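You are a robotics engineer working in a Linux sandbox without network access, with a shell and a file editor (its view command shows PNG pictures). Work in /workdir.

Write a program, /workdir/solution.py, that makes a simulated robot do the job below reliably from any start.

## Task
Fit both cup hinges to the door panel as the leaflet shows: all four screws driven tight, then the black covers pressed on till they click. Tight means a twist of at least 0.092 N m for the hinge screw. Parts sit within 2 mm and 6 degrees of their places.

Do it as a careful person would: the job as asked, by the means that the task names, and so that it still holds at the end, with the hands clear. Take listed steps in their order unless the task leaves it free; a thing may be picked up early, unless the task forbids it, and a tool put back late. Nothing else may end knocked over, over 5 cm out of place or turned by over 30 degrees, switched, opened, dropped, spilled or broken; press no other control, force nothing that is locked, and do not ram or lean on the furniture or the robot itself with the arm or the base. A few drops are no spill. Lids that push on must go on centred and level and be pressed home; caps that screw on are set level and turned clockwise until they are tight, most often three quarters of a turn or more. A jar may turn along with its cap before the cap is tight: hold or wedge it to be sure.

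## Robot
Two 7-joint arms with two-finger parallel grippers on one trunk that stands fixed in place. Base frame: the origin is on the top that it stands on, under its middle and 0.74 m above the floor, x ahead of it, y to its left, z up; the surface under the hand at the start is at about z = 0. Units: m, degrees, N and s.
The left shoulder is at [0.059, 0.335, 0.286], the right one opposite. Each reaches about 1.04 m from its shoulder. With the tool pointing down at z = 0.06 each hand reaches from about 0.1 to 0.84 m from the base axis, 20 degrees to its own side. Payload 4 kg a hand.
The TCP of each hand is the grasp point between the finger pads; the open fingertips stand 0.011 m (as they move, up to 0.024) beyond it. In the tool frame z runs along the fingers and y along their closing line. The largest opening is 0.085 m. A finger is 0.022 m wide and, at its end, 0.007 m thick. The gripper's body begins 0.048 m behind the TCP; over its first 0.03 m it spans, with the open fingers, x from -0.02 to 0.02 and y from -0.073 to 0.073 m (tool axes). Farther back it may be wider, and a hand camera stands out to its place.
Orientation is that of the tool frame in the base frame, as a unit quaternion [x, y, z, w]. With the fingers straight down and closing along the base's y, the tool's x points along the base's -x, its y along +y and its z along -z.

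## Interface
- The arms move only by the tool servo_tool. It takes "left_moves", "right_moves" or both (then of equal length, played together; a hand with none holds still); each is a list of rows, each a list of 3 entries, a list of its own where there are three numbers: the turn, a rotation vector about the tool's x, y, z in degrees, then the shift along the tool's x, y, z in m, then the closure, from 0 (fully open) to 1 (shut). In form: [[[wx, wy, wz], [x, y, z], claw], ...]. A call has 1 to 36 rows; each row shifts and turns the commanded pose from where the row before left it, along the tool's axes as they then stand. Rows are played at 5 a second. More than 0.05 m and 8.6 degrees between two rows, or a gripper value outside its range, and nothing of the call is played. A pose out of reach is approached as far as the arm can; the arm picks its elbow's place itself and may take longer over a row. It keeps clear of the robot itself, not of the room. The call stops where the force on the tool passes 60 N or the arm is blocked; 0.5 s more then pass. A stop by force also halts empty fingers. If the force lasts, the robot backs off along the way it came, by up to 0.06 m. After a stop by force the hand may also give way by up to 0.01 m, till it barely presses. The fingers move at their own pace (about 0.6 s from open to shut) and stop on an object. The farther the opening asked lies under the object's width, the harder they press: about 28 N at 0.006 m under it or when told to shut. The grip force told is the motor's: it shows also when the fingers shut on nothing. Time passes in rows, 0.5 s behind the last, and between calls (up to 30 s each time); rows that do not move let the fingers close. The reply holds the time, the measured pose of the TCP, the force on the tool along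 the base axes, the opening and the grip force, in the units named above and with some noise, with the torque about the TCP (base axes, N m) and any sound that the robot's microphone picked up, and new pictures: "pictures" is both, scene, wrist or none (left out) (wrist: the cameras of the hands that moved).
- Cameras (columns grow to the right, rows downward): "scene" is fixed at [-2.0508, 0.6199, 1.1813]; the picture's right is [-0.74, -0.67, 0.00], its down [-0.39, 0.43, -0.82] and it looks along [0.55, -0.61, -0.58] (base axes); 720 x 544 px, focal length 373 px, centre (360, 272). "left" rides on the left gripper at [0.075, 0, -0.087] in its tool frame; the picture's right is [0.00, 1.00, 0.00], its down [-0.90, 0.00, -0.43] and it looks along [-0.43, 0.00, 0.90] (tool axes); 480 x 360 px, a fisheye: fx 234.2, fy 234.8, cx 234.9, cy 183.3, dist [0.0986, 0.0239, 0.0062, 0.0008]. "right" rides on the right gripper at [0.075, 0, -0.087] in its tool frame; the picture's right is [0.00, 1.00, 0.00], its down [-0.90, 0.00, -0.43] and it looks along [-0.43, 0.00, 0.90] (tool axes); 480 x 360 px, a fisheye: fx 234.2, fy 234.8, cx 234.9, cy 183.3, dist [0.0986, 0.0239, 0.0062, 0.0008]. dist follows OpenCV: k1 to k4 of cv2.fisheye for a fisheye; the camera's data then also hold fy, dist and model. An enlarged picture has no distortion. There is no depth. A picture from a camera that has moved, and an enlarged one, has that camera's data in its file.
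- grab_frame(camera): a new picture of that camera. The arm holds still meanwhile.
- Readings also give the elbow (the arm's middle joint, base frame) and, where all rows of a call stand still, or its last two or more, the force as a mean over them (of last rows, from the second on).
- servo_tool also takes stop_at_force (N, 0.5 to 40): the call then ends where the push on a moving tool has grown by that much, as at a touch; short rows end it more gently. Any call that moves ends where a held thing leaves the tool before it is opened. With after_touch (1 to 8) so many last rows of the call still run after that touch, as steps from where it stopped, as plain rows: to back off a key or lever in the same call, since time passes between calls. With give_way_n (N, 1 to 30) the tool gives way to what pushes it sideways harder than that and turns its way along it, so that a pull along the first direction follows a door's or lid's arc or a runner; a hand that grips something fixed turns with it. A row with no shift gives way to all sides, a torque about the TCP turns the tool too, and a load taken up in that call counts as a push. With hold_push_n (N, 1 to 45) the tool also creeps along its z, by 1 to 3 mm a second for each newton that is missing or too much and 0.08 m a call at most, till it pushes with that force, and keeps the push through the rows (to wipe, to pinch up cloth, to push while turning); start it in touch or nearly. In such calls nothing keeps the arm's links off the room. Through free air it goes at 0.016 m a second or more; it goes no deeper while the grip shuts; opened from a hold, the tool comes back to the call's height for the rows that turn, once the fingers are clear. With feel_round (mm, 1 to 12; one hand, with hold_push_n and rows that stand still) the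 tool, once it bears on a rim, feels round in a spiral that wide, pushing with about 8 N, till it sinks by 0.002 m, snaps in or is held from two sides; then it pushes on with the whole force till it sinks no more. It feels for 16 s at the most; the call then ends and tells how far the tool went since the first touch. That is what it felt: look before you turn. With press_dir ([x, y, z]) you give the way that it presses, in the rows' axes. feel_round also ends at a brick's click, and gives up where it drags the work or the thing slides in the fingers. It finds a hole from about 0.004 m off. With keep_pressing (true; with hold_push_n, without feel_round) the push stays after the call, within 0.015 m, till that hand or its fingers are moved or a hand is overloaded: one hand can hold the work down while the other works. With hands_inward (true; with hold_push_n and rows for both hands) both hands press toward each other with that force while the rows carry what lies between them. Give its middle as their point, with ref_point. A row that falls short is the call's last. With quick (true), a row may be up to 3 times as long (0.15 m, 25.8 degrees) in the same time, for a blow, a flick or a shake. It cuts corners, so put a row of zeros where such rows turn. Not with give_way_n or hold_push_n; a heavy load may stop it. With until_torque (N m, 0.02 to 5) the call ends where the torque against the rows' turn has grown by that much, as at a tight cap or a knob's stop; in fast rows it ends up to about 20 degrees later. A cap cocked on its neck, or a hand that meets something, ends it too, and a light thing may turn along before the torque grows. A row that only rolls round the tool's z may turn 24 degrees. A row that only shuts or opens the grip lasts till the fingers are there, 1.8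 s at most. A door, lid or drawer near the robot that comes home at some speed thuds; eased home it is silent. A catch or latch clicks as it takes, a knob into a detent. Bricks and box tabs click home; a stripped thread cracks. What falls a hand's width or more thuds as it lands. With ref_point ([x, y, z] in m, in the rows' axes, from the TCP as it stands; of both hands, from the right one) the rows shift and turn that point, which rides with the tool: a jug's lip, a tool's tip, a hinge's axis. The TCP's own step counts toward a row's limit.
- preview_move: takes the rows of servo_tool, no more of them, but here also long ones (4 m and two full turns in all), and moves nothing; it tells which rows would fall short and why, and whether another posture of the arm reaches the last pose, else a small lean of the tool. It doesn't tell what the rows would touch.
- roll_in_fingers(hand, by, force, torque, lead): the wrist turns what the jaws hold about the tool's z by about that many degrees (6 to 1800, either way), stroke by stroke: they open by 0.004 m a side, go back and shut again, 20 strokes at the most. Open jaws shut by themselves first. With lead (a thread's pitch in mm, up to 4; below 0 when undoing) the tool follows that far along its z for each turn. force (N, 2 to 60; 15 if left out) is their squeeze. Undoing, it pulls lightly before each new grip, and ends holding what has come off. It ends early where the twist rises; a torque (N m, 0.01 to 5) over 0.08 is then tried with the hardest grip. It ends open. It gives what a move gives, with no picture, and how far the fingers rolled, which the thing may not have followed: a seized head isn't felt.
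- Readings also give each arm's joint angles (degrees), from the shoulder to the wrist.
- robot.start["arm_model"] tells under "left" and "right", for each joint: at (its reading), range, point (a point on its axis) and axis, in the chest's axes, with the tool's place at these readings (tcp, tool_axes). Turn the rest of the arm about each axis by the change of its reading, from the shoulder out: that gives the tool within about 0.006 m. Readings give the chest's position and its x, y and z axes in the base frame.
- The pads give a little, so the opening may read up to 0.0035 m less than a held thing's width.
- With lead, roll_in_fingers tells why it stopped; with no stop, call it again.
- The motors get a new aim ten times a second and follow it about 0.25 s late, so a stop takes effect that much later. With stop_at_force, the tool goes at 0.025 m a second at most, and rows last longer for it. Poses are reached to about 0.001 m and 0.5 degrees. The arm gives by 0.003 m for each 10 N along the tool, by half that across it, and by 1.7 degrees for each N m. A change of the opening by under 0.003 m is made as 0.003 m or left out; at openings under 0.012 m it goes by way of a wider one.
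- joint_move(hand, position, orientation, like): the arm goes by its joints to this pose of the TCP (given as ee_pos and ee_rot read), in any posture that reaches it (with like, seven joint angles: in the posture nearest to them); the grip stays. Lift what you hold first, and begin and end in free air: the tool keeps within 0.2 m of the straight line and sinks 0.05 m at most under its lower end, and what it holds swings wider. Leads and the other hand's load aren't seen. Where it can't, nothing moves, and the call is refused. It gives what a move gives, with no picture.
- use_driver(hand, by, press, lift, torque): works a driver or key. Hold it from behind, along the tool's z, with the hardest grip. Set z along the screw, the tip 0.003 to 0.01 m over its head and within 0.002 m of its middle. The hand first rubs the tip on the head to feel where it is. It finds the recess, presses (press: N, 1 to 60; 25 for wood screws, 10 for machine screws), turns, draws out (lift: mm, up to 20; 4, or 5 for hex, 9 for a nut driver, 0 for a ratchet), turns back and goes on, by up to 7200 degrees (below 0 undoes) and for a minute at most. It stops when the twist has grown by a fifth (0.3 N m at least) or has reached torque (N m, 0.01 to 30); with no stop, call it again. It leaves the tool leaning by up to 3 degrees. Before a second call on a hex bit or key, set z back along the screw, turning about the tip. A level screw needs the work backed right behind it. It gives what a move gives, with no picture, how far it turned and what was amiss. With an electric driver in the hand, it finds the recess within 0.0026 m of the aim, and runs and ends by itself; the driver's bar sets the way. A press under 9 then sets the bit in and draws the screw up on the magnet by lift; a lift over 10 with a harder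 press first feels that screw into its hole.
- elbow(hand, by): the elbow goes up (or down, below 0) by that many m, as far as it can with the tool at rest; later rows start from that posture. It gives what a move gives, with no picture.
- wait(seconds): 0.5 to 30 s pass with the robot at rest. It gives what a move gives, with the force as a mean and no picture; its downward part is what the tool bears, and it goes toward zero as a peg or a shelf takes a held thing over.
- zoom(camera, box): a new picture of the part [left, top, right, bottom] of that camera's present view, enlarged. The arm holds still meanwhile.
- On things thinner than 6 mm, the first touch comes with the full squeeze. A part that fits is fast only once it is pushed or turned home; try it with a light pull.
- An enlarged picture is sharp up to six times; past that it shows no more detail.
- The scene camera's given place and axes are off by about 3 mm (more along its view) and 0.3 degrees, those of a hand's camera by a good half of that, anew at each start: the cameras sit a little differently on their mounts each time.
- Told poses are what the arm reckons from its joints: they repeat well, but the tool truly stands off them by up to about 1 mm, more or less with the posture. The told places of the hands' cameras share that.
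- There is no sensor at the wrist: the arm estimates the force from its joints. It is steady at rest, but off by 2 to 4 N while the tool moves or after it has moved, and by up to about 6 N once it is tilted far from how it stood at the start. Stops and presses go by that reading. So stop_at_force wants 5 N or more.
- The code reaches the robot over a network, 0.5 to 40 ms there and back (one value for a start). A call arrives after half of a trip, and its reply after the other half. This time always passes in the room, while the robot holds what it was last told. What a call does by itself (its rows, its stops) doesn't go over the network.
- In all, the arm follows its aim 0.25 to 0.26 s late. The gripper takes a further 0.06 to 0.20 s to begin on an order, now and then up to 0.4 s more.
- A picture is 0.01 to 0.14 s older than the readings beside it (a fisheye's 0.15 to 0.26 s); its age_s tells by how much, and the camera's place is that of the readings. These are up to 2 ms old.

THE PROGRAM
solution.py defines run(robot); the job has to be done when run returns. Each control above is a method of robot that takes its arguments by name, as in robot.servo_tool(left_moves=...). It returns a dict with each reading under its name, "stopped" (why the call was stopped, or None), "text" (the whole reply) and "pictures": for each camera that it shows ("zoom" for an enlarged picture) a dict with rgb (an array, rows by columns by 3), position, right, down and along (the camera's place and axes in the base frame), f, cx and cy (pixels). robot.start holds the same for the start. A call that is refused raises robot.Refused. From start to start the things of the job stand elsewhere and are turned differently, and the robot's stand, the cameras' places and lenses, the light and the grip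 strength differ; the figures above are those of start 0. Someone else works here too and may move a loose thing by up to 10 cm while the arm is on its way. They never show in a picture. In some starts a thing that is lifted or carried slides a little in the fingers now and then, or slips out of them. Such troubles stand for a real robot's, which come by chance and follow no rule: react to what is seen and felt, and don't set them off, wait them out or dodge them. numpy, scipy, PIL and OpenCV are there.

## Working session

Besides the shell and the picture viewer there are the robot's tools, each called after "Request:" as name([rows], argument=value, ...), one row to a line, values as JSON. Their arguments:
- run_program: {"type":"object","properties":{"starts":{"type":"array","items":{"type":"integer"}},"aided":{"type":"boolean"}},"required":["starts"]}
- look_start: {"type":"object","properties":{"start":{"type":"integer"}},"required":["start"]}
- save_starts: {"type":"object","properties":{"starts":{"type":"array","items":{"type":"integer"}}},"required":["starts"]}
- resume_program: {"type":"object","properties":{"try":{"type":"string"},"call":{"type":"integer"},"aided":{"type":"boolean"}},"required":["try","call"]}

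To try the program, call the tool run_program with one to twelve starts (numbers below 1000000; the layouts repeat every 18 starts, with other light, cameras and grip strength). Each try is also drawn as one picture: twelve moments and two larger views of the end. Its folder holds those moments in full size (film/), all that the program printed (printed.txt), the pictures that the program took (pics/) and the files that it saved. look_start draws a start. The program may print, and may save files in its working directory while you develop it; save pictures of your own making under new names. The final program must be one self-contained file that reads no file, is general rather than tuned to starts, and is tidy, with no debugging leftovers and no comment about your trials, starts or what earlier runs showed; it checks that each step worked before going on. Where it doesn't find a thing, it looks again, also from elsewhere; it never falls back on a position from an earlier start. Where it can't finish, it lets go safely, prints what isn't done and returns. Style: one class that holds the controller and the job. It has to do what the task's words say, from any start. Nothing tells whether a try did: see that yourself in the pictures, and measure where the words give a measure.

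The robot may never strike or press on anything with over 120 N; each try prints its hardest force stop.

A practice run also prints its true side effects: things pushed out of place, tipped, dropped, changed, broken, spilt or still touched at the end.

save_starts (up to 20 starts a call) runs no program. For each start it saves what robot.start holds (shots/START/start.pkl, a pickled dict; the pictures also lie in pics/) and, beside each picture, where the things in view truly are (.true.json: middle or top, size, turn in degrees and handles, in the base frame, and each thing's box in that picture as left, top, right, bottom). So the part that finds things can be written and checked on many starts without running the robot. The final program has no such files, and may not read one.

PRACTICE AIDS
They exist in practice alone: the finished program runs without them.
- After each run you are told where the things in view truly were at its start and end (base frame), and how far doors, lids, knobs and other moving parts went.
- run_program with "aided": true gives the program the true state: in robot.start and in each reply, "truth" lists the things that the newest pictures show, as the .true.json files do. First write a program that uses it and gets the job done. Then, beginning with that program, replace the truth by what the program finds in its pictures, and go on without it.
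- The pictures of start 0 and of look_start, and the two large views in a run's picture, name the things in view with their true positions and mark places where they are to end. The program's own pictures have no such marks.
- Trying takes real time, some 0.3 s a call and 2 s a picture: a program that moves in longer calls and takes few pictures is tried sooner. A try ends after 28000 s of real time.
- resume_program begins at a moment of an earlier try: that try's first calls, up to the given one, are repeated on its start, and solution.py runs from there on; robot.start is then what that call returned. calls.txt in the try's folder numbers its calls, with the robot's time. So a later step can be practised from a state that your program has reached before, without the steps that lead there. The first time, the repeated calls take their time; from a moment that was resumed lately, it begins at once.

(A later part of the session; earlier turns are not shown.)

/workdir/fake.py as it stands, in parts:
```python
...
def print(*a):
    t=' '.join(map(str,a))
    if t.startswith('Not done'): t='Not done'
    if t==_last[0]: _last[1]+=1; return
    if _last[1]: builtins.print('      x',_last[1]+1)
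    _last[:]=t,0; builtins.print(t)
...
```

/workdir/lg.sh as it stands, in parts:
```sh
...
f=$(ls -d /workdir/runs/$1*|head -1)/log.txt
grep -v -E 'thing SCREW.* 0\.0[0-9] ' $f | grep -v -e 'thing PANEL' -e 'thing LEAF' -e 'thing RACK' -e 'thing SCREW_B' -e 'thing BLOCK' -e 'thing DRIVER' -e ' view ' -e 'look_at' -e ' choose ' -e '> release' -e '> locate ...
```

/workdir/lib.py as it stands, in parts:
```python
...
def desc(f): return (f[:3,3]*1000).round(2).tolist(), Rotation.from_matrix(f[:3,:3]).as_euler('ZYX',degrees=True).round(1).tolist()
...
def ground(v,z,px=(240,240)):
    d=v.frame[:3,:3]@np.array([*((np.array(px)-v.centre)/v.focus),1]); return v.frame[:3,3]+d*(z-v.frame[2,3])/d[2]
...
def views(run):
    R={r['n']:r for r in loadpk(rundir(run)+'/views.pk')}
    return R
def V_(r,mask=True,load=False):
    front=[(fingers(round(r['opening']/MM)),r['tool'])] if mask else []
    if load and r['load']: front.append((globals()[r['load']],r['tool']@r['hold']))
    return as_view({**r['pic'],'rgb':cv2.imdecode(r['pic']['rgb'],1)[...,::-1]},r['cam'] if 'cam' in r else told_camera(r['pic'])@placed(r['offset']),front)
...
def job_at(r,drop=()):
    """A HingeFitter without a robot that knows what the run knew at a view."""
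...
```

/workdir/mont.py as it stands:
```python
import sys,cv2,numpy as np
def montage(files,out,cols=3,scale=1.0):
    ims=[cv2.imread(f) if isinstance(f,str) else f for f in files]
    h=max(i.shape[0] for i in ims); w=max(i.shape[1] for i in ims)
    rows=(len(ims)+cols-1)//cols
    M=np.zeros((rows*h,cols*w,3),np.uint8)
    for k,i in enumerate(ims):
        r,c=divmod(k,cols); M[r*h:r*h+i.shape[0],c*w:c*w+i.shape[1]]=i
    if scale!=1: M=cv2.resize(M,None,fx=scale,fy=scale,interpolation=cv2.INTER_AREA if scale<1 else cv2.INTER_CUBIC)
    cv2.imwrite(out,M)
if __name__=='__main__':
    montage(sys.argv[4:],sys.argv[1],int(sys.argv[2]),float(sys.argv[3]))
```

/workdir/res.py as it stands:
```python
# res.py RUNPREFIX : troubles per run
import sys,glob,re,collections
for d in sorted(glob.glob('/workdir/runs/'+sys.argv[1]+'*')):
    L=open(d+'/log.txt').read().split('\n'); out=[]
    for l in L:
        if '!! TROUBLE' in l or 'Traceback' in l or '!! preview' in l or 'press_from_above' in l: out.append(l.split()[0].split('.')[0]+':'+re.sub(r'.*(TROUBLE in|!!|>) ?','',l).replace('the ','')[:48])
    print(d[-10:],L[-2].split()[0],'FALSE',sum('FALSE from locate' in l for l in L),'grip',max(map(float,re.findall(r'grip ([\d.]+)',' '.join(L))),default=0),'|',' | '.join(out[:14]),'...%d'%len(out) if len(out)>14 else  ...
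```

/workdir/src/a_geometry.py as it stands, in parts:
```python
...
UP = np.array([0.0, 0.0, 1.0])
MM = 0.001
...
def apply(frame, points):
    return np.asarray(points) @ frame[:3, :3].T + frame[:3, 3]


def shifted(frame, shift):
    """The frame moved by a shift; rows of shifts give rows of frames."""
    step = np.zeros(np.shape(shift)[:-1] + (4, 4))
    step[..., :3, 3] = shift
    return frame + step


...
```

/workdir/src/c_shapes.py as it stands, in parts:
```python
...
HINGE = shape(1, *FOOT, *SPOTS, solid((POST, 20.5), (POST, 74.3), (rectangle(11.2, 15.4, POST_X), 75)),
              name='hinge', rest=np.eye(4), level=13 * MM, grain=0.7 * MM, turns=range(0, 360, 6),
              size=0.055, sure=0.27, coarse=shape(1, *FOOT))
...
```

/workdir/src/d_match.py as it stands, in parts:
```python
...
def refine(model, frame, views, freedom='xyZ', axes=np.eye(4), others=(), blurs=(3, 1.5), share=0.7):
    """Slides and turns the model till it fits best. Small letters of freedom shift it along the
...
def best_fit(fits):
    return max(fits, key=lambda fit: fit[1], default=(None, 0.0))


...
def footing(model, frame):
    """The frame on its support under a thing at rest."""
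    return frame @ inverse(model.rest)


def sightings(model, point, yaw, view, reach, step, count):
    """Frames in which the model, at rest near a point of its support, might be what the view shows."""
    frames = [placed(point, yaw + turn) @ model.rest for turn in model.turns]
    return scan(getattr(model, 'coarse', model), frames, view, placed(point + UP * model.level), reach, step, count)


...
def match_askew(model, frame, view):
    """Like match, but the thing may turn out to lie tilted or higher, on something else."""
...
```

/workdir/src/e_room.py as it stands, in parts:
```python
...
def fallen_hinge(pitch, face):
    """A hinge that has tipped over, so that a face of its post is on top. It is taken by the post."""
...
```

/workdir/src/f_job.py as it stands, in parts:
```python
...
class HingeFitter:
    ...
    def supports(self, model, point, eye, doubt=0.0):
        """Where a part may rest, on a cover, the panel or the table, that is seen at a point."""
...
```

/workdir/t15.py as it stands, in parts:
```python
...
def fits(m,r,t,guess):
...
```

View /workdir/pics/m1.png

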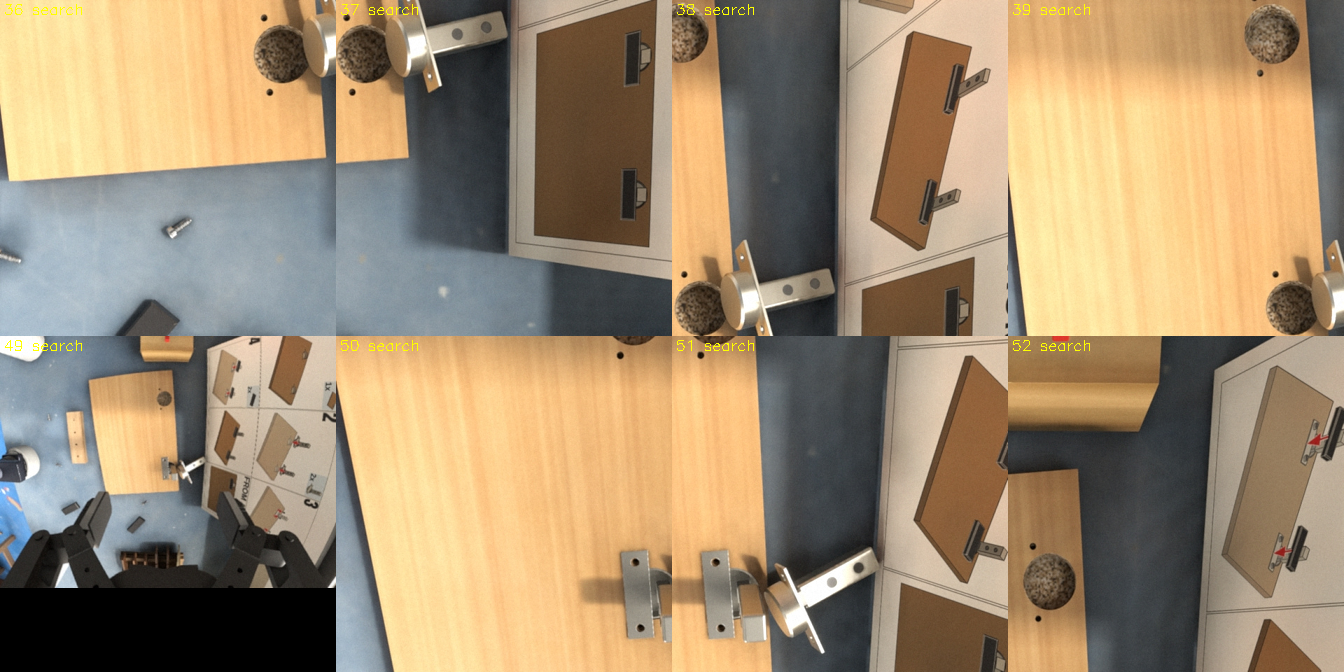

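```bash
cd /workdir && cat > t22.py <<'E'
from lib import *
R=views('033_start78')
M={p:fallen_hinge(p,3.65 if p>0 else 16.35) for p in (75,91,107,-94,-109.5,-125)}; M[0]=HINGE
for n in (37,38,51,36,52):
    r=R[n]; v=V_(r); j=job_at(r); c=ground(v,0); eye=v.frame[:3,3]
    for p,model in M.items():
        t=time.time(); fits=[]
        for guess in sightings(model,c,0,v,0.1,MM,5):
            point=footing(model,guess)[:3,3]
            guess=shifted(guess,j.supports(model,point+UP*model.level,eye)[0]-point)
            fits.append(refine(model,guess,[v],blurs=(2,1),share=1))
        f,s=best_fit(fits); print(n,p,'%.2f'%s,desc(f),'%.1fs'%(time.time()-t))
        if s>.27 and n==51:
            f2,s2=match_askew(model,f,v); print('      askew %.2f'%s2,desc(f2),apply(f2,(0,0,.0375)).round(3))
E
python3 t22.py
```

```text
37 75 0.29 ([534.19, -93.25, 16.54], [0.7, 75.0, -0.0]) 1.0s
37 91 0.17 ([586.39, -152.87, 17.67], [-98.1, 89.0, 180.0]) 0.9s
37 107 0.41 ([458.57, -19.4, 37.36], [-163.9, 73.0, 180.0]) 0.9s
37 -94 0.15 ([529.02, -119.42, 18.87], [-6.2, -86.0, 180.0]) 0.9s
37 -109.5 0.22 ([459.9, -18.76, 21.36], [15.3, -70.5, 180.0]) 0.9s
37 -125 0.15 ([537.26, -4.96, 39.63], [-173.6, -55.0, -180.0]) 0.9s
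37 0 0.16 ([548.91, -115.78, -0.0], [0.8, 0.0, 0.0]) 1.0s
38 75 0.29 ([515.98, 10.77, 16.54], [0.7, 75.0, -0.0]) 1.6s
38 91 0.23 ([539.86, 2.38, 17.67], [11.8, 89.0, 180.0]) 1.0s
38 107 0.16 ([536.83, 88.37, 37.36], [0.5, 73.0, 180.0]) 0.9s
38 -94 0.20 ([541.47, 37.75, 18.87], [-179.2, -86.0, -180.0]) 1.0s
38 -109.5 0.20 ([539.97, -3.57, 21.36], [-173.0, -70.5, -180.0]) 1.0s
38 -125 0.14 ([534.92, 11.23, 39.63], [-177.2, -55.0, -180.0]) 0.9s
38 0 0.16 ([494.55, 2.89, -0.0], [102.0, 0.0, 0.0]) 0.8s
51 75 0.12 ([553.29, 82.52, 16.54], [-12.5, 75.0, 0.0]) 1.0s
51 91 0.29 ([470.53, -28.46, 17.67], [-151.4, 89.0, -180.0]) 0.9s
      askew 0.31 ([470.56, -28.51, 17.67], [-151.4, 89.0, 180.0]) [ 0.503 -0.011  0.017]
51 107 0.32 ([466.12, -23.9, 37.36], [-156.0, 73.0, -180.0]) 0.9s
      askew 0.35 ([466.15, -24.02, 37.36], [-156.0, 73.0, -180.0]) [ 0.499 -0.009  0.026]
51 -94 0.19 ([584.1, -32.31, 18.87], [73.9, -86.0, -180.0]) 0.9s
51 -109.5 0.26 ([509.34, -10.1, 21.36], [120.1, -70.5, 180.0]) 0.9s
51 -125 0.17 ([432.61, -54.94, 57.63], [94.0, -55.0, 180.0]) 0.9s
51 0 0.24 ([439.16, -13.05, 18.0], [4.5, 0.0, 0.0]) 0.8s
36 75 0.17 ([478.72, -72.61, 16.54], [-175.5, 75.0, 0.0]) 1.0s
36 91 0.15 ([420.54, -98.38, 35.67], [-85.7, 89.0, 180.0]) 0.9s
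36 107 0.21 ([268.08, -88.47, 37.36], [-175.4, 73.0, 180.0]) 0.8s
36 -94 0.13 ([318.48, -81.06, 18.87], [-88.1, -86.0, -180.0]) 0.8s
36 -109.5 0.19 ([484.02, -72.72, 21.36], [-176.2, -70.5, 180.0]) 0.8s
36 -125 0.18 ([456.92, -75.36, 39.63], [-176.9, -55.0, -180.0]) 1.3s
36 0 0.21 ([437.47, -85.16, -0.0], [-85.7, 0.0, 0.0]) 1.4s
52 75 0.33 ([514.57, 141.78, 16.54], [0.9, 75.0, -0.0]) 1.3s
52 91 0.19 ([512.34, 140.02, 17.67], [-176.3, 89.0, 180.0]) 1.6s
52 107 0.24 ([440.07, 239.89, 55.36], [86.9, 73.0, -180.0]) 1.8s
52 -94 0.18 ([539.71, 225.2, 18.87], [-179.2, -86.0, -180.0]) 0.9s
52 -109.5 0.14 ([456.79, 247.84, 21.36], [-90.3, -70.5, -180.0]) 0.9s
52 -125 0.13 ([431.34, 231.0, 57.63], [-83.2, -55.0, -180.0]) 1.1s
52 0 0.18 ([546.77, 163.31, 0.0], [0.9, 0.0, 0.0]) 1.2s
```

```bash
cd /workdir && grep -c "slipped out" runs/0{20,27,32,33}*/log.txt | grep -v ":0"; grep -h -B1 "slipped out" runs/0{20,27,32,33}*/log.txt | grep -v "^--" | sed 's/stopped in row//; s/the commanded pose is now the//; s/  */ /g; s/ T \[.*//' | cut -c1-190
```

```text
runs/020_start37/log.txt:1
runs/020_start39/log.txt:1
runs/027_start61/log.txt:1
runs/027_start62/log.txt:2
runs/027_start67/log.txt:1
runs/027_start69/log.txt:2
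runs/033_start74/log.txt:2
runs/033_start78/log.txt:1
runs/033_start84/log.txt:3
 718.5 c422 * servo_tool stop: 4 (right hand): the held thing left the tool; heard: None turned None (457.2 108.2 135.3|1 -25) F [-1.5, -1.7, 3.0]
 718.5 c422 !! TROUBLE in travel : the screw slipped out of the fingers
 238.2 c169 * servo_tool stop: 5 (left hand): the held thing left the tool; heard: None turned None (260.1 -55.6 130.1|104 0) F [0.4, -0.6, 0.2]
 238.2 c169 !! TROUBLE in travel : the hinge slipped out of the fingers
 129.1 c93 * servo_tool stop: 9 (left hand): the held thing left the tool; heard: None turned None (315.8 -151.9 112.5|47 -0) F [-0.8, -1.1, -1.9]
 130.2 c94 !! TROUBLE in take : the hinge slipped out of the fingers
 189.1 c135 * servo_tool stop: 5 (left hand): the held thing left the tool; heard: None turned None (353.5 8.2 76.1|30 -17) F [0.9, -2.0, -0.5]
 190.2 c136 !! TROUBLE in hover : the screw slipped out of the fingers
 237.1 c170 * servo_tool stop: 26 (left hand): the held thing left the tool; heard: None turned None (248.0 29.2 81.1|150 0) F [0.4, 0.2, 0.6]
 238.2 c171 !! TROUBLE in travel : the screw slipped out of the fingers
 392.9 c259 * servo_tool stop: 5 (right hand): the held thing left the tool; heard: None turned None (327.4 44.3 68.9|-30 62) F [1.9, 1.0, 0.8]
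 394.0 c260 !! TROUBLE in take : the screw slipped out of the fingers
 427.5 c300 * servo_tool stop: 6 (right hand): the held thing left the tool; heard: None turned None (233.4 236.5 63.8|-61 20) F [-2.9, -0.5, -0.8]
 428.7 c301 !! TROUBLE in travel : the screw slipped out of the fingers
 464.1 c328 * servo_tool stop: 7 (right hand): the held thing left the tool; heard: None turned None (276.9 189.8 79.8|-30 -0) F [-1.3, 0.1, -0.3]
 465.2 c329 !! TROUBLE in travel : the screw slipped out of the fingers
 362.8 c229 * servo_tool stop: 13 (left hand): the held thing left the tool; heard: None turned None (337.2 -25.3 72.8|61 -0) F [0.8, -0.6, 1.0]
 363.9 c230 !! TROUBLE in travel : the screw slipped out of the fingers
1197.0 c699 * servo_tool stop: 9 (right hand): the held thing left the tool; heard: None turned None (333.0 67.1 84.2|-91 0) F [0.2, -0.1, 0.8]
1198.1 c700 !! TROUBLE in travel : the cover slipped out of the fingers
 131.1 c87 * servo_tool stop: 4 (right hand): the held thing left the tool; heard: None turned None (448.1 -10.6 108.7|94 0) F [-0.7, -1.2, 0.8]
 132.2 c88 !! TROUBLE in feel : the hinge slipped out of the fingers
 234.4 c139 * servo_tool stop: 10 (right hand): the held thing left the tool; the commanded pose is now th heard: None turned None (310.0 -221.8 116.1|167 -20) F [1.3, -0.5, 0.3]
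 235.5 c140 !! TROUBLE in take : the hinge slipped out of the fingers
 443.7 c261 * servo_tool stop: 3 (left hand): the held thing left the tool; heard: None turned None (304.2 -9.1 69.8|28 62) F [1.6, 2.5, -1.5]
 444.8 c262 !! TROUBLE in travel : the screw slipped out of the fingers
 753.8 c448 * servo_tool stop: 9 (left hand): the held thing left the tool; heard: None turned None (254.0 -145.0 63.5|59 0) F [1.9, 3.0, 0.8]
 754.9 c449 !! TROUBLE in travel : the screw slipped out of the fingers
```

```bash
cd /workdir && python3 - <<'E'
from ed import *
import ed; print(open('ed.py').read())
E
python3 res.py 033 | cut -c1-700 | grep -v -e start73 -e start78
```

```text
def edit(p,*pairs):
    s=open(p).read()
    for a,b in pairs:
        assert s.count(a)==1,(p,s.count(a),a)
        s=s.replace(a,b)
    open(p,'w').write(s)
def between(p,a,b,new):
    s=open(p).read(); i=s.index(a); j=s.index(b,i+1); open(p,'w').write(s[:i]+new+s[j:])
J='/workdir/src/f_job.py'

33_start74 1276.5 FALSE 2 grip 30.5 | 363:travel : screw slipped out of fingers | 519:insert : screw did not go in | 545:insert : screw did not go in | 684:bring : no way to bring screw was found | 684:bring : no way to bring screw was found | 684:bring : no way to bring screw was found | 684:bring : no way to bring screw was found | 706:travel : arm has no clear way to its goal | 797:insert : screw did not go in | 1198:travel : cover slipped out of fingers 
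33_start75 1220.7 FALSE 0 grip 33.5 | 127:fit_hinge : hinge does not sit true in its cup | 597:insert : screw did not go in 
33_start76 916.8 FALSE 1 grip 33.2 |  
33_start77 1146.1 FALSE 1 grip 39.5 |  
33_start79 1303.0 FALSE 4 grip 38.5 | 340:fetch : no way to take screw was found | 340:fetch : no way to take screw was found | 540:fetch : no way to take screw was found | 655:fetch : no way to take screw was found | 655:fetch : no way to take screw was found | 1132:travel : arm has no clear way to its goal 
33_start80 1099.6 FALSE 0 grip 38.6 | 505:insert : screw did not go in 
33_start82 1171.7 FALSE 1 grip 34.5 | 548:take : fingers did not get hold of screw 
33_start84 1379.2 FALSE 2 grip 32.2 | 122:insert : hinge did not go in | 140:insert : hinge did not go in | 235:take : hinge slipped out of fingers | 423:insert : screw did not go in | 436:insert : screw did not go in | 444:travel : screw slipped out of fingers | 754:travel : screw slipped out of fingers 
33_start85 1013.5 FALSE 1 grip 33.2 | 270:insert : screw did not go in 
33_start87 1078.2 FALSE 0 grip 44.4 |  
```

```bash
cd /workdir && awk '$1>=650 && $1<=740' runs/033_start74/log.txt | grep -v -e servo_tool -e " view " -e " text " -e "preview_move" | sed 's/  */ /g; s/ from (.*//' | cut -c1-170 | head -48; echo ------; awk '$1>=300 && $1<=365' runs/033_start79/log.txt | grep -v -e servo_tool -e " view " -e " text " -e "preview_move" | sed 's/  */ /g; s/ from (.*//' | cut -c1-170 | head -40
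```

```text
 650.6 c410 * elbow stop: heard: None turned None (400.5 99.4 71.8|2 -25) F [1.8, 0.8, 0.7] T [-0.04, 0.08, -0.12] open 0.0155
 650.6 c410 choose 305 finite 305 -> ('right', np.float64(0.64), ['(365.0 -26.3 74.6|0 17)']) 0.9s
 655.5 c414 at r (364.0 -26.9 74.1|0 17) J [14, 50, -40, 94, 20, 59, 122]
 655.5 c414 >>> locate r 
 655.5 c415 fit v85 match SCREW (318.3 -22.8 23.1|136.7 79.0 -0.0) 0.19
 655.5 c415 glitter 0.163
 658.0 c416 * elbow stop: heard: None turned None (364.5 -26.9 74.4|0 17) F [1.0, -2.1, 1.9] T [0.29, 0.05, -0.18] open 0.0155
 658.0 c416 choose 13 finite 13 -> ('right', np.float64(3.71), ['(307.2 -12.3 70.4|137 62)', '(401.5 144.8 75.3|0 -17)']) 1.2s
 658.0 c416 >>> take r 
 674.1 c422 at r (306.8 -11.6 70.4|137 62) J [98, 62, 22, 94, 30, 70, -145]
 675.4 c423 >>>> locate r 
 675.4 c424 fit v86 match SCREW (318.0 -23.1 23.1|137.5 79.0 -0.0) 0.28
 675.4 c424 glitter 0.131
 679.4 c426 feel False (307.1 -12.6 42.2|137 62) F [-0.1, 2.7, -2.2] load None
 684.9 c430 hold True (-8.2 0.0 21.5|180.0 -17.0 180.0) off (0.0 0.0 0.1|0.0 0.0 0.0) open 0.0086 grip 29.9
 684.9 c430 >> bring r
 684.9 c430 choose 4 finite 4 -> None 1.2s
 684.9 c430 choose 4 finite 4 -> None 1.1s
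 684.9 c430 !! TROUBLE in bring : no way to bring the screw was found
 684.9 c430 > stand_screw r the left screw of the left hinge
 684.9 c430 >> fetch r screw
 684.9 c430 >> bring r
 684.9 c430 choose 4 finite 4 -> None 1.0s
 684.9 c430 choose 4 finite 4 -> None 1.4s
 684.9 c430 !! TROUBLE in bring : no way to bring the screw was found
 684.9 c430 > stand_screw r the left screw of the left hinge
 684.9 c430 >> fetch r screw
 684.9 c430 >> bring r
 684.9 c430 choose 4 finite 4 -> None 0.7s
 684.9 c430 choose 4 finite 4 -> None 1.3s
 684.9 c430 !! TROUBLE in bring : no way to bring the screw was found
 684.9 c430 > stand_screw r the left screw of the left hinge
 684.9 c430 >> fetch r screw
 684.9 c430 >> bring r
 684.9 c430 choose 4 finite 4 -> None 1.0s
 684.9 c430 choose 4 finite 4 -> None 1.2s
 684.9 c430 !! TROUBLE in bring : no way to bring the screw was found
 684.9 c430 > start_afresh r
 684.9 c430 >> put_aside r
 684.9 c430 >>> set_down r
 684.9 c430 >>>> bring r
 684.9 c430 choose 24 finite 24 -> ('right', np.float64(2.89), ['(328.3 -4.8 70.4|120 62)']) 1.7s
 696.2 c432 at r (327.4 -5.2 70.3|120 62) J [89, 67, 24, 77, 21, 84, -141]
 699.6 c434 feel False (328.5 -4.1 44.1|120 62) F [0.7, 2.6, -2.8] load (336.1 -17.2 26.9|118.9 79.2 -1.1)
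 700.8 c435 hover True (327.6 -5.0 44.4|120 62) F [1.7, 3.1, -2.8] load (335.1 -18.1 27.1|120.4 78.9 0.5)
 702.7 c436 feel False (327.7 -5.2 40.4|120 62) F [2.5, 2.7, -2.2] load (335.2 -18.3 23.1|120.4 78.9 0.5)
 702.7 c436 >>>> release r
 706.1 c438 >> park r
------
 302.0 c183 at r (267.7 -630.3 350.2|125 -0) J [-3, 11, 65, 92, -10, 83, 14]
 303.7 c184 * elbow stop: heard: None turned None (267.8 -630.4 350.4|125 0) F [-0.3, -0.6, 0.9] T [0.13, -0.03, 0.11] open 0.0157
 305.4 c185 * joint_move stop: heard: None turned None (267.8 -630.4 350.0|125 0) F [0.0, -1.1, 0.9] T [0.3, 0.05, -0.06] open 0.0157
 315.6 c189 at l (29.2 -121.8 57.8|-30 17) J [53, 60, -58, 94, 38, 60, 90]
 315.6 c189 >>> locate l 
 315.6 c190 fit v48 match SCREW (0.1 -105.2 14.4|118.8 79.0 0.0) 0.16
 315.6 c190 fit v48 match SCREW (-10.0 -97.5 4.4|64.6 79.0 -0.0) 0.17
 315.6 c190 glitter -0.002
 315.6 c190 glitter 0.305
 319.8 c191 * elbow stop: heard: None turned None (29.3 -121.6 57.8|-30 17) F [-0.8, -0.8, 0.8] T [-0.15, -0.15, -0.06] open 0.0324
 319.8 c191 choose 0 finite 0 -> None 0.0s
 319.8 c191 choose 0 finite 0 -> None 0.0s
 319.8 c191 choose 32 finite 32 -> None 2.1s
 319.8 c191 >>> park l
 335.5 c195 at l (268.4 628.3 351.8|-125 0) J [3, 12, 73, 92, -12, 84, 15]
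 336.8 c196 * elbow stop: heard: None turned None (268.8 628.4 351.8|-125 0) F [0.0, -0.8, 0.0] T [0.06, -0.1, 0.07] open 0.0324
 340.2 c197 * joint_move stop: heard: None turned None (270.7 628.7 350.2|-125 -0) F [-0.8, -1.2, -0.9] T [0.08, -0.09, 0.03] open 0.0324
 340.2 c197 choose 32 finite 32 -> None 4.1s
 340.2 c197 !! TROUBLE in fetch : no way to take the screw was found
 340.2 c197 > stand_screw l the left screw of the right hinge
 340.2 c197 >> fetch l screw
 340.2 c197 choose 0 finite 0 -> None 0.0s
 340.2 c197 choose 0 finite 0 -> None 0.0s
 340.2 c197 choose 32 finite 32 -> None 8.7s
 340.2 c197 >>> park l
 340.2 c197 choose 32 finite 32 -> None 5.4s
 340.2 c197 !! TROUBLE in fetch : no way to take the screw was found
 340.2 c197 > stand_screw l the left screw of the right hinge
 340.2 c197 >> fetch l screw
 340.2 c197 >>> look_at l
 340.2 c197 choose 153 finite 153 -> ('left', np.float64(1.57), ['(245.0 -204.2 57.7|60 17)']) 1.5s
 361.5 c201 at l (244.3 -203.9 57.2|60 17) J [38, 54, -44, 91, 35, 39, 29]
 361.5 c201 >>> locate l 
 361.5 c202 fit v49 match SCREW (222.3 -244.5 4.4|-148.5 79.0 -0.0) 0.25
 361.5 c202 glitter 0.494
 365.0 c203 * elbow stop: heard: None turned None (244.4 -204.1 57.6|60 17) F [-0.6, -0.3, 0.7] T [0.01, -0.08, -0.13] open 0.0324
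 365.0 c203 choose 0 finite 0 -> None 0.0s
 365.0 c203 choose 579 finite 579 -> ('left', np.float64(2.56), ['(222.3 -244.5 55.3|32 0)', '(193.2 -10.1 73.9|-150 0)']) 2.4s
 365.0 c203 >>> take l 
```

```bash
cd /workdir && awk '$1>=640 && $1<=860' runs/033_start79/log.txt | grep -v -e servo_tool -e " view " -e " text " -e "preview_move" -e "elbow" -e glitter| sed 's/  */ /g; s/ from (.*//' | cut -c1-170 | head -60; cat dbg1.py dbg2.py
```

```text
 650.9 c359 at l (269.1 628.4 349.7|-125 0) J [0, 12, 69, 92, -11, 83, 14]
 655.4 c361 * joint_move stop: heard: None turned None (270.6 629.0 349.9|-125 -0) F [0.1, -0.5, -1.1] T [0.0, 0.03, -0.06] open 0.0159
 655.4 c361 choose 29 finite 29 -> None 0.7s
 655.4 c361 !! TROUBLE in fetch : no way to take the screw was found
 655.4 c361 > stand_screw l the left screw of the left hinge
 655.4 c361 >> fetch l screw
 655.4 c361 choose 0 finite 0 -> None 0.0s
 655.4 c361 choose 29 finite 29 -> None 0.7s
 655.4 c361 >>> park l
 655.4 c361 choose 29 finite 29 -> None 0.7s
 655.4 c361 !! TROUBLE in fetch : no way to take the screw was found
 655.4 c361 > stand_screw l the left screw of the left hinge
 655.4 c361 >> fetch l screw
 655.4 c361 >>> look_at l
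 655.4 c361 choose 213 finite 213 -> ('left', np.float64(1.73), ['(182.9 -51.6 57.7|30 17)']) 1.0s
 668.5 c364 at l (182.7 -51.6 57.8|30 17) J [26, 47, -50, 115, 32, 33, 58]
 668.5 c364 >>> locate l 
 668.5 c365 fit v74 match SCREW (146.4 -73.4 20.9|-178.9 79.0 0.0) 0.14
 668.5 c365 fit v74 match SCREW (146.7 -73.6 4.4|-178.8 79.0 0.0) 0.14
 668.5 c365 !! FALSE from locate
 668.5 c365 >>> look_at l
 673.1 c366 choose 197 finite 197 -> ('left', np.float64(0.57), ['(384.0 -154.2 57.7|60 17)']) 0.8s
 678.8 c370 at l (384.2 -154.0 57.9|60 17) J [41, 49, -11, 84, -12, 43, 80]
 678.8 c370 >>> locate l 
 678.8 c371 fit v75 match SCREW (379.0 -198.1 14.4|-12.9 79.0 -0.0) 0.19
 678.8 c371 fit v75 match SCREW (380.2 -198.6 4.4|-13.2 79.0 -0.0) 0.21
 678.8 c371 !! FALSE from locate
 678.8 c371 >>> look_at l
 678.8 c371 choose 75 finite 75 -> ('left', np.float64(0.71), ['(106.9 -89.7 57.7|0 17)']) 0.2s
 684.5 c373 at l (106.7 -90.8 57.5|0 17) J [55, 42, -26, 106, 2, 39, 104]
 684.5 c373 >>> locate l 
 684.5 c374 fit v76 match SCREW (80.1 -103.4 4.4|-0.3 79.0 0.0) 0.01
 684.5 c374 !! FALSE from locate
 684.5 c374 >>> search l
 688.9 c375 feel False (107.6 -90.5 107.4|0 17) F [-1.7, -1.8, -1.4] load None
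 688.9 c375 >>>> look_at l
 688.9 c375 choose 68 finite 68 -> ('left', np.float64(0.8), ['(445.7 290.2 313.1|90 8)']) 0.3s
 694.8 c377 at l (447.6 288.6 312.3|90 8) J [0, 12, 1, 93, -9, 76, 93]
 696.5 c383 >>>> look_at l
 696.5 c383 choose 74 finite 74 -> ('left', np.float64(0.96), ['(207.9 226.7 313.1|0 8)']) 0.1s
 700.5 c385 at l (208.5 226.3 312.8|0 8) J [16, -12, -10, 116, -5, 83, 156]
 700.5 c390 >>>> look_at l
 700.5 c390 choose 88 finite 88 -> ('left', np.float64(0.73), ['(207.9 -93.3 313.1|0 8)']) 0.1s
 704.6 c392 at l (207.7 -93.6 313.8|0 8) J [48, 24, -28, 78, 4, 83, 105]
 704.6 c397 >>>> look_at l
 704.6 c397 choose 76 finite 76 -> ('left', np.float64(0.6), ['(445.7 -29.8 313.1|90 8)']) 0.1s
 708.5 c399 at l (446.4 -30.3 312.4|90 8) J [37, 27, -4, 71, -5, 77, 51]
 708.5 c404 >>>> find_parts l
 708.5 c404 thing PANEL (241.7 80.0 -1.5|1.4 0.0 0.0) 1.0 
 708.5 c404 thing DRIVER (330.6 281.0 6.0|0.0 0.0 0.0) 1.0 
 708.5 c404 thing BLOCK (330.6 281.0 0.0|0.0 0.0 0.0) 1.0 
 708.5 c404 thing HINGE (320.7 -3.0 4.9|0.9 3.0 -0.0) 1.0 fitted
 708.5 c404 thing HINGE (316.5 166.9 4.9|2.0 3.0 0.0) 1.0 fitted
 708.5 c404 thing COVER (186.3 75.6 18.5|90.0 0.0 0.0) 1.0 
 708.5 c404 thing COVER (377.3 -169.1 0.0|-13.5 0.0 0.0) 0.6 
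 708.5 c404 thing SCREW (312.0 -25.6 30.5|0.9 0.0 0.0) 1.0 fitted
 708.5 c404 thing SCREW (312.4 19.1 28.5|0.9 0.0 0.0) 1.0 fitted
 708.5 c404 thing SCREW (-4.9 -96.6 4.4|0.0 79.0 0.0) 0.33 
 708.5 c404 thing SCREW (307.6 142.7 30.5|2.0 0.0 0.0) 1.0 fitted
 708.5 c404 thing SCREW (380.5 -133.0 4.4|0.0 79.0 0.0) 0.05 ? 
import sys; args=sys.argv[1:]; sys.argv=sys.argv[:1]
exec(open('fake.py').read())
n=int(args[0]); model=globals()[args[1]]; near=np.array([float(a) for a in args[2:4]])/1000
r=Fake(pickle.load(open(f'shots/{n}/start.pkl','rb'))); j=Blind(r); j.truth=world(n); j.line=[]; j.look_over=lambda p:0
j.wake(); j.find_panel([0]); j.find_furnishings([]); j.find_parts([],[])
for t in j.loose(HINGE)+(j.loose(SCREW) if model is COVER else []): j.things.remove(t)
th=min(j.loose(model),key=lambda t:np.linalg.norm(t.frame[:2,3]-near)); print(th.frame[:3,3], heading(th.frame[:3,0]))
for t in j.truth:
    if np.linalg.norm(np.array(t['centre'][:2])-near)<.05: print(t)
boxes=j.obstacles(th)
for g,h in product(model.grasps,HANDS):
    tool=th.frame@inverse(g.hold); way=np.array([shifted(tool,UP*model.hover*p) for p in (1,.5,0)]); sp=np.vstack([hand_spheres(g.opening),hand_spheres(g.width)])
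    c0=strain(Item(**{**vars(j.arms[h]),'fence':[]}),way[None],sp,[])[0]; c=strain(j.arms[h],way[None],sp,boxes)[0]
    if c0<np.inf:
        G=[gaps(carried(way,sp),[b],0.05).min() for b in boxes]
        rt=route(j.arms[h],j.joints(h),j.tool(h),way[0],hand_spheres(g.opening),boxes) if c<np.inf else None
        print(h[0],tool_pose(tool)[3:].round(),'%.1f %.1f'%(c0,c),'handgap %.1f'%(min(G)*1000),(boxes[np.argmin(G)][0][:3,3]*1000).round(), rt and round(rt.cost,1))
def why(arm,joints,start,goal,spheres,boxes):
    start, goal = tool_pose(start), tool_pose(goal); turn = wrap(goal[3] - start[3]); boxes=boxes+arm.fence
    for winding in (turn, turn - np.copysign(360, turn)):
        goal[3] = start[3] + winding
        count = int(max(np.linalg.norm(goal[:3] - start[:3]) / 0.025, np.linalg.norm(goal[3:] - start[3:]) / 7.5)) + 1
        for rise,bend in product((0,.06,.2),(1,0)):
            fr=tool_frames(path(arm.shoulder,start,goal,min(start[2],goal[2])+rise,bend,0,count))[None]
            a,pl,m=follow(arm,joints[None],fr); S=np.concatenate([carried(fr,spheres),link_spheres(arm.shoulder,pl[...,3,:],pl[...,5,:])],2)[0]
            G=np.array([gaps(S,[b],.025) for b in boxes]); G[:,5:-5]-=.012; G[:,:,:len(spheres)]+=.003*(np.arange(G.shape[1])>=G.shape[1]-5)[:,None]; b,st,sp=np.unravel_index(G.argmin(),G.shape)
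            print(round(winding),rise,bend,'J',np.degrees(a[0,-1]).round(),'slack %.0f'%np.degrees(np.minimum(a-arm.limits[:,0],arm.limits[:,1]-a)).min(),'gap %.0f'%(G.min()*1000),(boxes[b][0][:3,3]*1000).round(),'step',st,'/',G.shape[1],'sphere',sp-len(spheres))
if len(args)>4:
    h={'l':'left','r':'right'}[args[4]]; g=min(model.grasps,key=lambda g:np.abs(wrap(tool_pose(th.frame@inverse(g.hold))[3:]-[float(a) for a in args[5:7]])).sum())
    why(j.arms[h],j.joints(h),j.tool(h),shifted(th.frame@inverse(g.hold),UP*model.hover),hand_spheres(g.opening),boxes)
# dbg2.py RUN view J1..J7 : a fake job in the state of a stored view
import sys; args=sys.argv[1:]; sys.argv=sys.argv[:1]
exec(open('fake.py').read())
from lib import views
HINGE1,HINGE2=HINGES[1:3]
R=views(args[0]); r=R[int(args[1])]; n=int(args[0][-2:])%18
fk=Fake(pickle.load(open(f'shots/{n}/start.pkl','rb'))); j=Blind(fk); j.line=[]; h=j.hand=r['hand']
fk.solve(h,r['tool'],np.array([float(a) for a in args[2:9]])); j.state=fk.reply(); j.state[h+'_opening']=r['opening']
j.things=[Item(model=globals()[m],frame=f,seat=s,score=1 if m!='SCREW' or s is not None else 0,examined=True,moves=0) for m,f,s in r['things']]
j.panel=next(t for t in j.things if t.model is PANEL); j.stand=j.things[0]
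arm=j.arms[h]; q=j.joints(); _,_,pl=forward(arm,q[None]); print(np.degrees(q).round())
S=np.vstack([carried(j.tool(),hand_spheres(.009)),link_spheres(arm.shoulder,pl[0,3],pl[0,5])]); boxes=j.obstacles()+arm.fence
G=np.array([gaps(S,[b],.025) for b in boxes])
for b in np.argsort(G.min(1))[:4]: print('gap %.1f'%(G[b].min()*1000),(boxes[b][0][:3,3]*1000).round(),(boxes[b][1]*1000).round(),'sphere',G[b].argmin()-len(S)+8,(S[G[b].argmin()]*1000).round())
```

```bash
cd /workdir && awk '$1>=709 && $1<=800' runs/033_start79/log.txt | grep -v -e servo_tool -e " view " -e " text " -e "preview_move" -e "elbow" -e glitter -e " thing "| sed 's/  */ /g; s/ from (.*//' | cut -c1-170 | head -24;  awk '$1>=470 && $1<=545' runs/033_start79/log.txt | grep -e choose -e TROUBLE -e " at " -e ">> [a-z]" | sed 's/  */ /g; s/ from (.*//' | cut -c1-150 | head -34
```

```text
 725.9 c406 at l (268.0 627.7 351.0|-125 0) J [-11, 8, 52, 92, -7, 82, 9]
 729.8 c408 * joint_move stop: heard: None turned None (270.7 628.9 349.6|-125 0) F [0.3, -0.5, -0.9] T [-0.04, -0.03, 0.02] open 0.0853
 729.8 c408 choose 13 finite 13 -> None 0.4s
 729.8 c408 choose 221 finite 221 -> ('left', np.float64(4.88), ['(0.7 -96.6 57.2|-180 -35)', '(194.6 162.8 73.6|150 -35)']) 1.0s
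 729.8 c408 >>> take l 
 745.2 c413 at l (0.4 -96.8 56.7|180 -35) J [50, 52, -38, 106, -9, 37, -70]
 745.2 c413 >>>> locate l 
 745.2 c414 fit v97 match SCREW (-8.9 -97.0 4.4|67.2 79.0 0.0) 0.26
 745.2 c414 !! FALSE from take
 748.3 c415 choose 0 finite 0 -> None 0.0s
 748.3 c415 choose 43 finite 43 -> ('left', np.float64(6.54), ['(-11.7 -102.3 57.2|157 -20)', '(188.7 -10.8 73.7|120 -20)']) 0.5s
 748.3 c415 >>> take l 
 753.9 c418 at l (-11.3 -103.1 57.4|157 -20) J [85, 42, -3, 100, -22, 48, -48]
 755.3 c419 >>>> locate l 
 755.3 c420 fit v98 match SCREW (-9.5 -98.1 4.4|73.1 79.0 -0.0) 0.18
 759.3 c422 feel False (-11.9 -103.7 29.7|163 -20) F [-1.2, -0.6, 0.7] load None
 768.3 c429 hold True (8.2 -6.0 21.3|-29.6 -67.3 117.7) off (-0.0 0.1 0.0|-0.0 0.0 -0.0) open 0.0173 grip 38.2
 768.3 c429 >>> set_down l
 768.3 c429 >>>> bring l
 768.3 c429 choose 1 finite 1 -> ('left', np.float64(1.82), ['(188.8 -10.9 73.7|120 -20)']) 0.1s
 771.2 c431 at l (189.3 -11.5 73.7|120 -20) J [65, 40, -3, 100, -1, 59, -7]
 774.7 c433 feel False (188.5 -10.8 47.3|120 -20) F [0.6, -1.0, 0.6] load (194.0 -8.2 24.5|29.5 78.8 -0.4)
 775.8 c434 hover True (188.6 -10.9 47.6|120 -20) F [0.2, -1.3, 0.1] load (194.0 -8.4 24.8|28.0 79.2 -2.5)
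 777.8 c435 feel False (188.8 -10.9 45.0|120 -20) F [0.4, -0.9, 3.4] load (194.2 -8.4 22.2|28.0 79.2 -2.5)
 488.8 c268 at r (15.1 -105.3 63.4|-149 60) J [26, -85, -109, 134, -37, 38, -80]
 490.3 c269 >>>> locate r 
 500.2 c275 >>> set_down r
 500.2 c275 >>>> bring r
 500.2 c275 choose 1 finite 1 -> ('right', np.float64(2.69), ['(201.0 75.6 81.9|0 60)']) 0.2s
 512.6 c279 at r (201.0 75.6 81.7|0 60) J [47, 63, 4, 77, -40, 92, 155]
 521.2 c284 >>>> release r
 525.0 c286 choose 0 finite 0 -> None 0.0s
 525.0 c286 choose 37 finite 37 -> None 1.5s
 525.0 c286 >>> park r
 538.9 c290 at r (269.3 -630.4 349.9|125 0) J [-14, 9, 49, 92, -7, 82, 9]
 540.9 c292 choose 37 finite 37 -> None 0.8s
 540.9 c292 !! TROUBLE in fetch : no way to take the screw was found
 540.9 c292 >> fetch r screw
 540.9 c292 >>> look_at r
 543.1 c293 choose 248 finite 248 -> ('right', np.float64(2.02), ['(273.6 -126.2 56.3|-30 17)']) 0.6s
```

```bash
cd /workdir && sed -n 1,200p fake.py | cut -c1-220 | head -70; grep -n " view " runs/033_start79/log.txt | awk '$2>=600 && $2<=670' | tail -3 | cut -c1-120
```

```text
# kinematic stand-in for the robot with perfect sight: exercises the planner only
import sys,pickle,time,glob,types
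exec(compile(open('/workdir/solution.py').read().split('# ======== development')[0],'solution.py','exec'))
np.set_printoptions(precision=3,suppress=True,linewidth=170)
class Fake:
    class Refused(Exception): pass
    def __init__(s,start):
        s.start=start; s.state={k:v for k,v in start.items() if k not in('pictures',)}; s.arms={h:arm_model(start,h) for h in HANDS}
        s.q={h:np.radians(start[h+'_joint angles']) for h in HANDS}; s.width=0; s.t=0
    def reply(s,stopped=None):
        for h in HANDS:
            f=forward(s.arms[h],s.q[h][None])[0][0]; s.state[h+'_ee_pos']=f[:3,3].tolist(); s.state[h+'_ee_rot']=Rotation.from_matrix(f[:3,:3]).as_quat().tolist(); s.state[h+'_joint angles']=np.degrees(s.q[h]).tolist()
        return dict(s.state,stopped=stopped,time=s.t,heard='click snap')
    def servo_tool(s,left_moves=None,right_moves=None,**k):
        h='left' if left_moves else 'right'; rows=left_moves or right_moves; a=s.arms[h]
        f=forward(a,s.q[h][None])[0][0]; F=[]
        for w,t,c in rows:
            assert np.linalg.norm(w)<=8.6 and np.linalg.norm(t)<=.05,(w,t)
            d=placed(t); d[:3,:3]=Rotation.from_rotvec(w,degrees=True).as_matrix(); f=f@d; F.append(f)
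        q,_,m=follow(a,s.q[h][None],np.array(F+[f])[None]); s.q[h]=q[0,-1]; s.t+=len(rows)/5+.5
        sl=np.degrees(np.minimum(q-a.limits[:,0],a.limits[:,1]-q)).min()
        if sl<1: print('   LIMIT',h,np.degrees(s.q[h]).round())
        s.state[h+'_opening']=max(.085*(1-c),s.width if c==1 else 0); return s.reply()
    def preview_move(s,**k): return {}
    def wait(s,**k): return s.reply()
    def solve(s,h,f,q):
        s.q[h]=follow(s.arms[h],np.radians(q)[None],np.array([f]*8)[None])[0][0,-1]; return s.reply()
    def joint_move(s,hand,position,orientation,like):
        print('   joint_move',hand,np.degrees(s.q[hand]).round(),np.round(s.state[hand+'_ee_pos'],2)); f=placed(position); f[:3,:3]=Rotation.from_quat(orientation).as_matrix(); return s.solve(hand,f,np.array(like,float))
    def elbow(s,hand,by):
        a=s.arms[hand]; q=s.q[hand]; f=forward(a,q[None])[0][0]
        for _ in range(150):
            _,J,pl=forward(a,q[None]); n=np.linalg.svd(J[0])[2][-1]*.03
            c=max((q+n,q-n),key=lambda x:forward(a,x[None])[2][0,3,2])
            c=follow(a,c[None],f[None,None])[0][0,-1]
            if forward(a,c[None])[2][0,3,2]<=pl[0,3,2] or np.minimum(c-a.limits[:,0],a.limits[:,1]-c).min()<.05: break
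            q=c
        if V: print('   elbow',np.degrees(s.q[hand]).round(),np.degrees(q).round())
        s.q[hand]=q; return s.reply()
def world(n):
    import lay
    T=lay.things(n)
    if n<9: T+=[t for v in pickle.load(open(f'runs/016_start{36+n}/views.pkl','rb')) for t in v['truth']]
    if glob.glob(f'truth/{n}.pkl'): T=pickle.load(open(f'truth/{n}.pkl','rb'))
    return list({(t['name'],tuple(np.round(t['centre'][:2],2))):t for t in T}.values())
class Blind(HingeFitter):
    def calibrate(s): pass
    def overview(s): print('   look',s.hand[0],tool_pose(s.tool()).round(2)) if V else 0
    def tiles(s,p): return []
    def T(s,name): return [t for t in s.truth if t['name'].startswith(name)]
    def find_panel(s,spots):
        s.look_over(spots[0]); t=s.T('lamin')[0]; s.panel=s.panel or s.add(PANEL,placed((*t['centre'][:2],0),t['yaw']+90)); return []
    def find_furnishings(s,views):
        w=np.array([*s.T('plywood')[0]['centre'][:2],0]); L=s.T('door hinges'); L=np.array([*L[0]['centre'][:2],0]) if L else w+(.15,.435,0)
        s.add(LEAFLET,placed(L-(.0965,0,0),0,36.2)); s.add(RACK,placed(w-(.087,0,0))); s.add(SCREW_BLOCK,placed(w+(-.277,.435,0)))
        s.block=s.add(BLOCK,placed(w+(-.042,.653,0))); s.driver=s.add(DRIVER,s.block.frame@DRIVER.rest); s.add(HAND_TOOLS,s.block.frame)
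        s.wall.frame=placed((L[0]+.0935,0,0)); s.unseen.frame=placed((0,w[1]-.1,0))
    def find_parts(s,tiles,hinges):
        if s.loose(COVER): return
        for t in s.T('cup hinge')[:2]: s.add(HINGE,placed((*t['centre'][:2],0),t['yaw']+90))
        for t in s.T('hinge cover')[:2]: s.add(COVER,placed((*t['centre'][:2],0),t['yaw']+90))
        for t in s.T('hinge screw')[:4]: s.add(SCREW,placed((*t['centre'][:2],0.01*(t['centre'][2]>.01)),t['yaw']+180)@SCREW.rest)
        while len(s.loose(SCREW))<4: s.add(SCREW,placed((.2,s.panel.frame[1,3]-.2-.03*len(s.loose(SCREW)),0))@SCREW.rest)
    def locate(s,thing): thing.examined=True; return True
    def locate_driver(s): return True
    def locate_load(s): return True
    def locate_panel(s,seat): pass
    def locate_screw(s,hole): return hole.screw is not None
    def closeup(s,*a): pass
    def take(s,o):
418: 639.6 c355     view 72 [('panel', 241, 77, 9, -89.0, 0), ('hinge', 322, -6, 44, -90.0, 3), ('hinge', 318, 164, 44, 
423: 639.6 c356     view 73 [('panel', 241, 77, 9, -89.0, 0), ('hinge', 322, -6, 44, -90.0, 3), ('hinge', 318, 164, 44, 
449: 668.5 c365     view 74 [('panel', 241, 77, 9, -89.0, 0), ('hinge', 322, -6, 44, -90.0, 3), ('hinge', 318, 164, 44, 
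```

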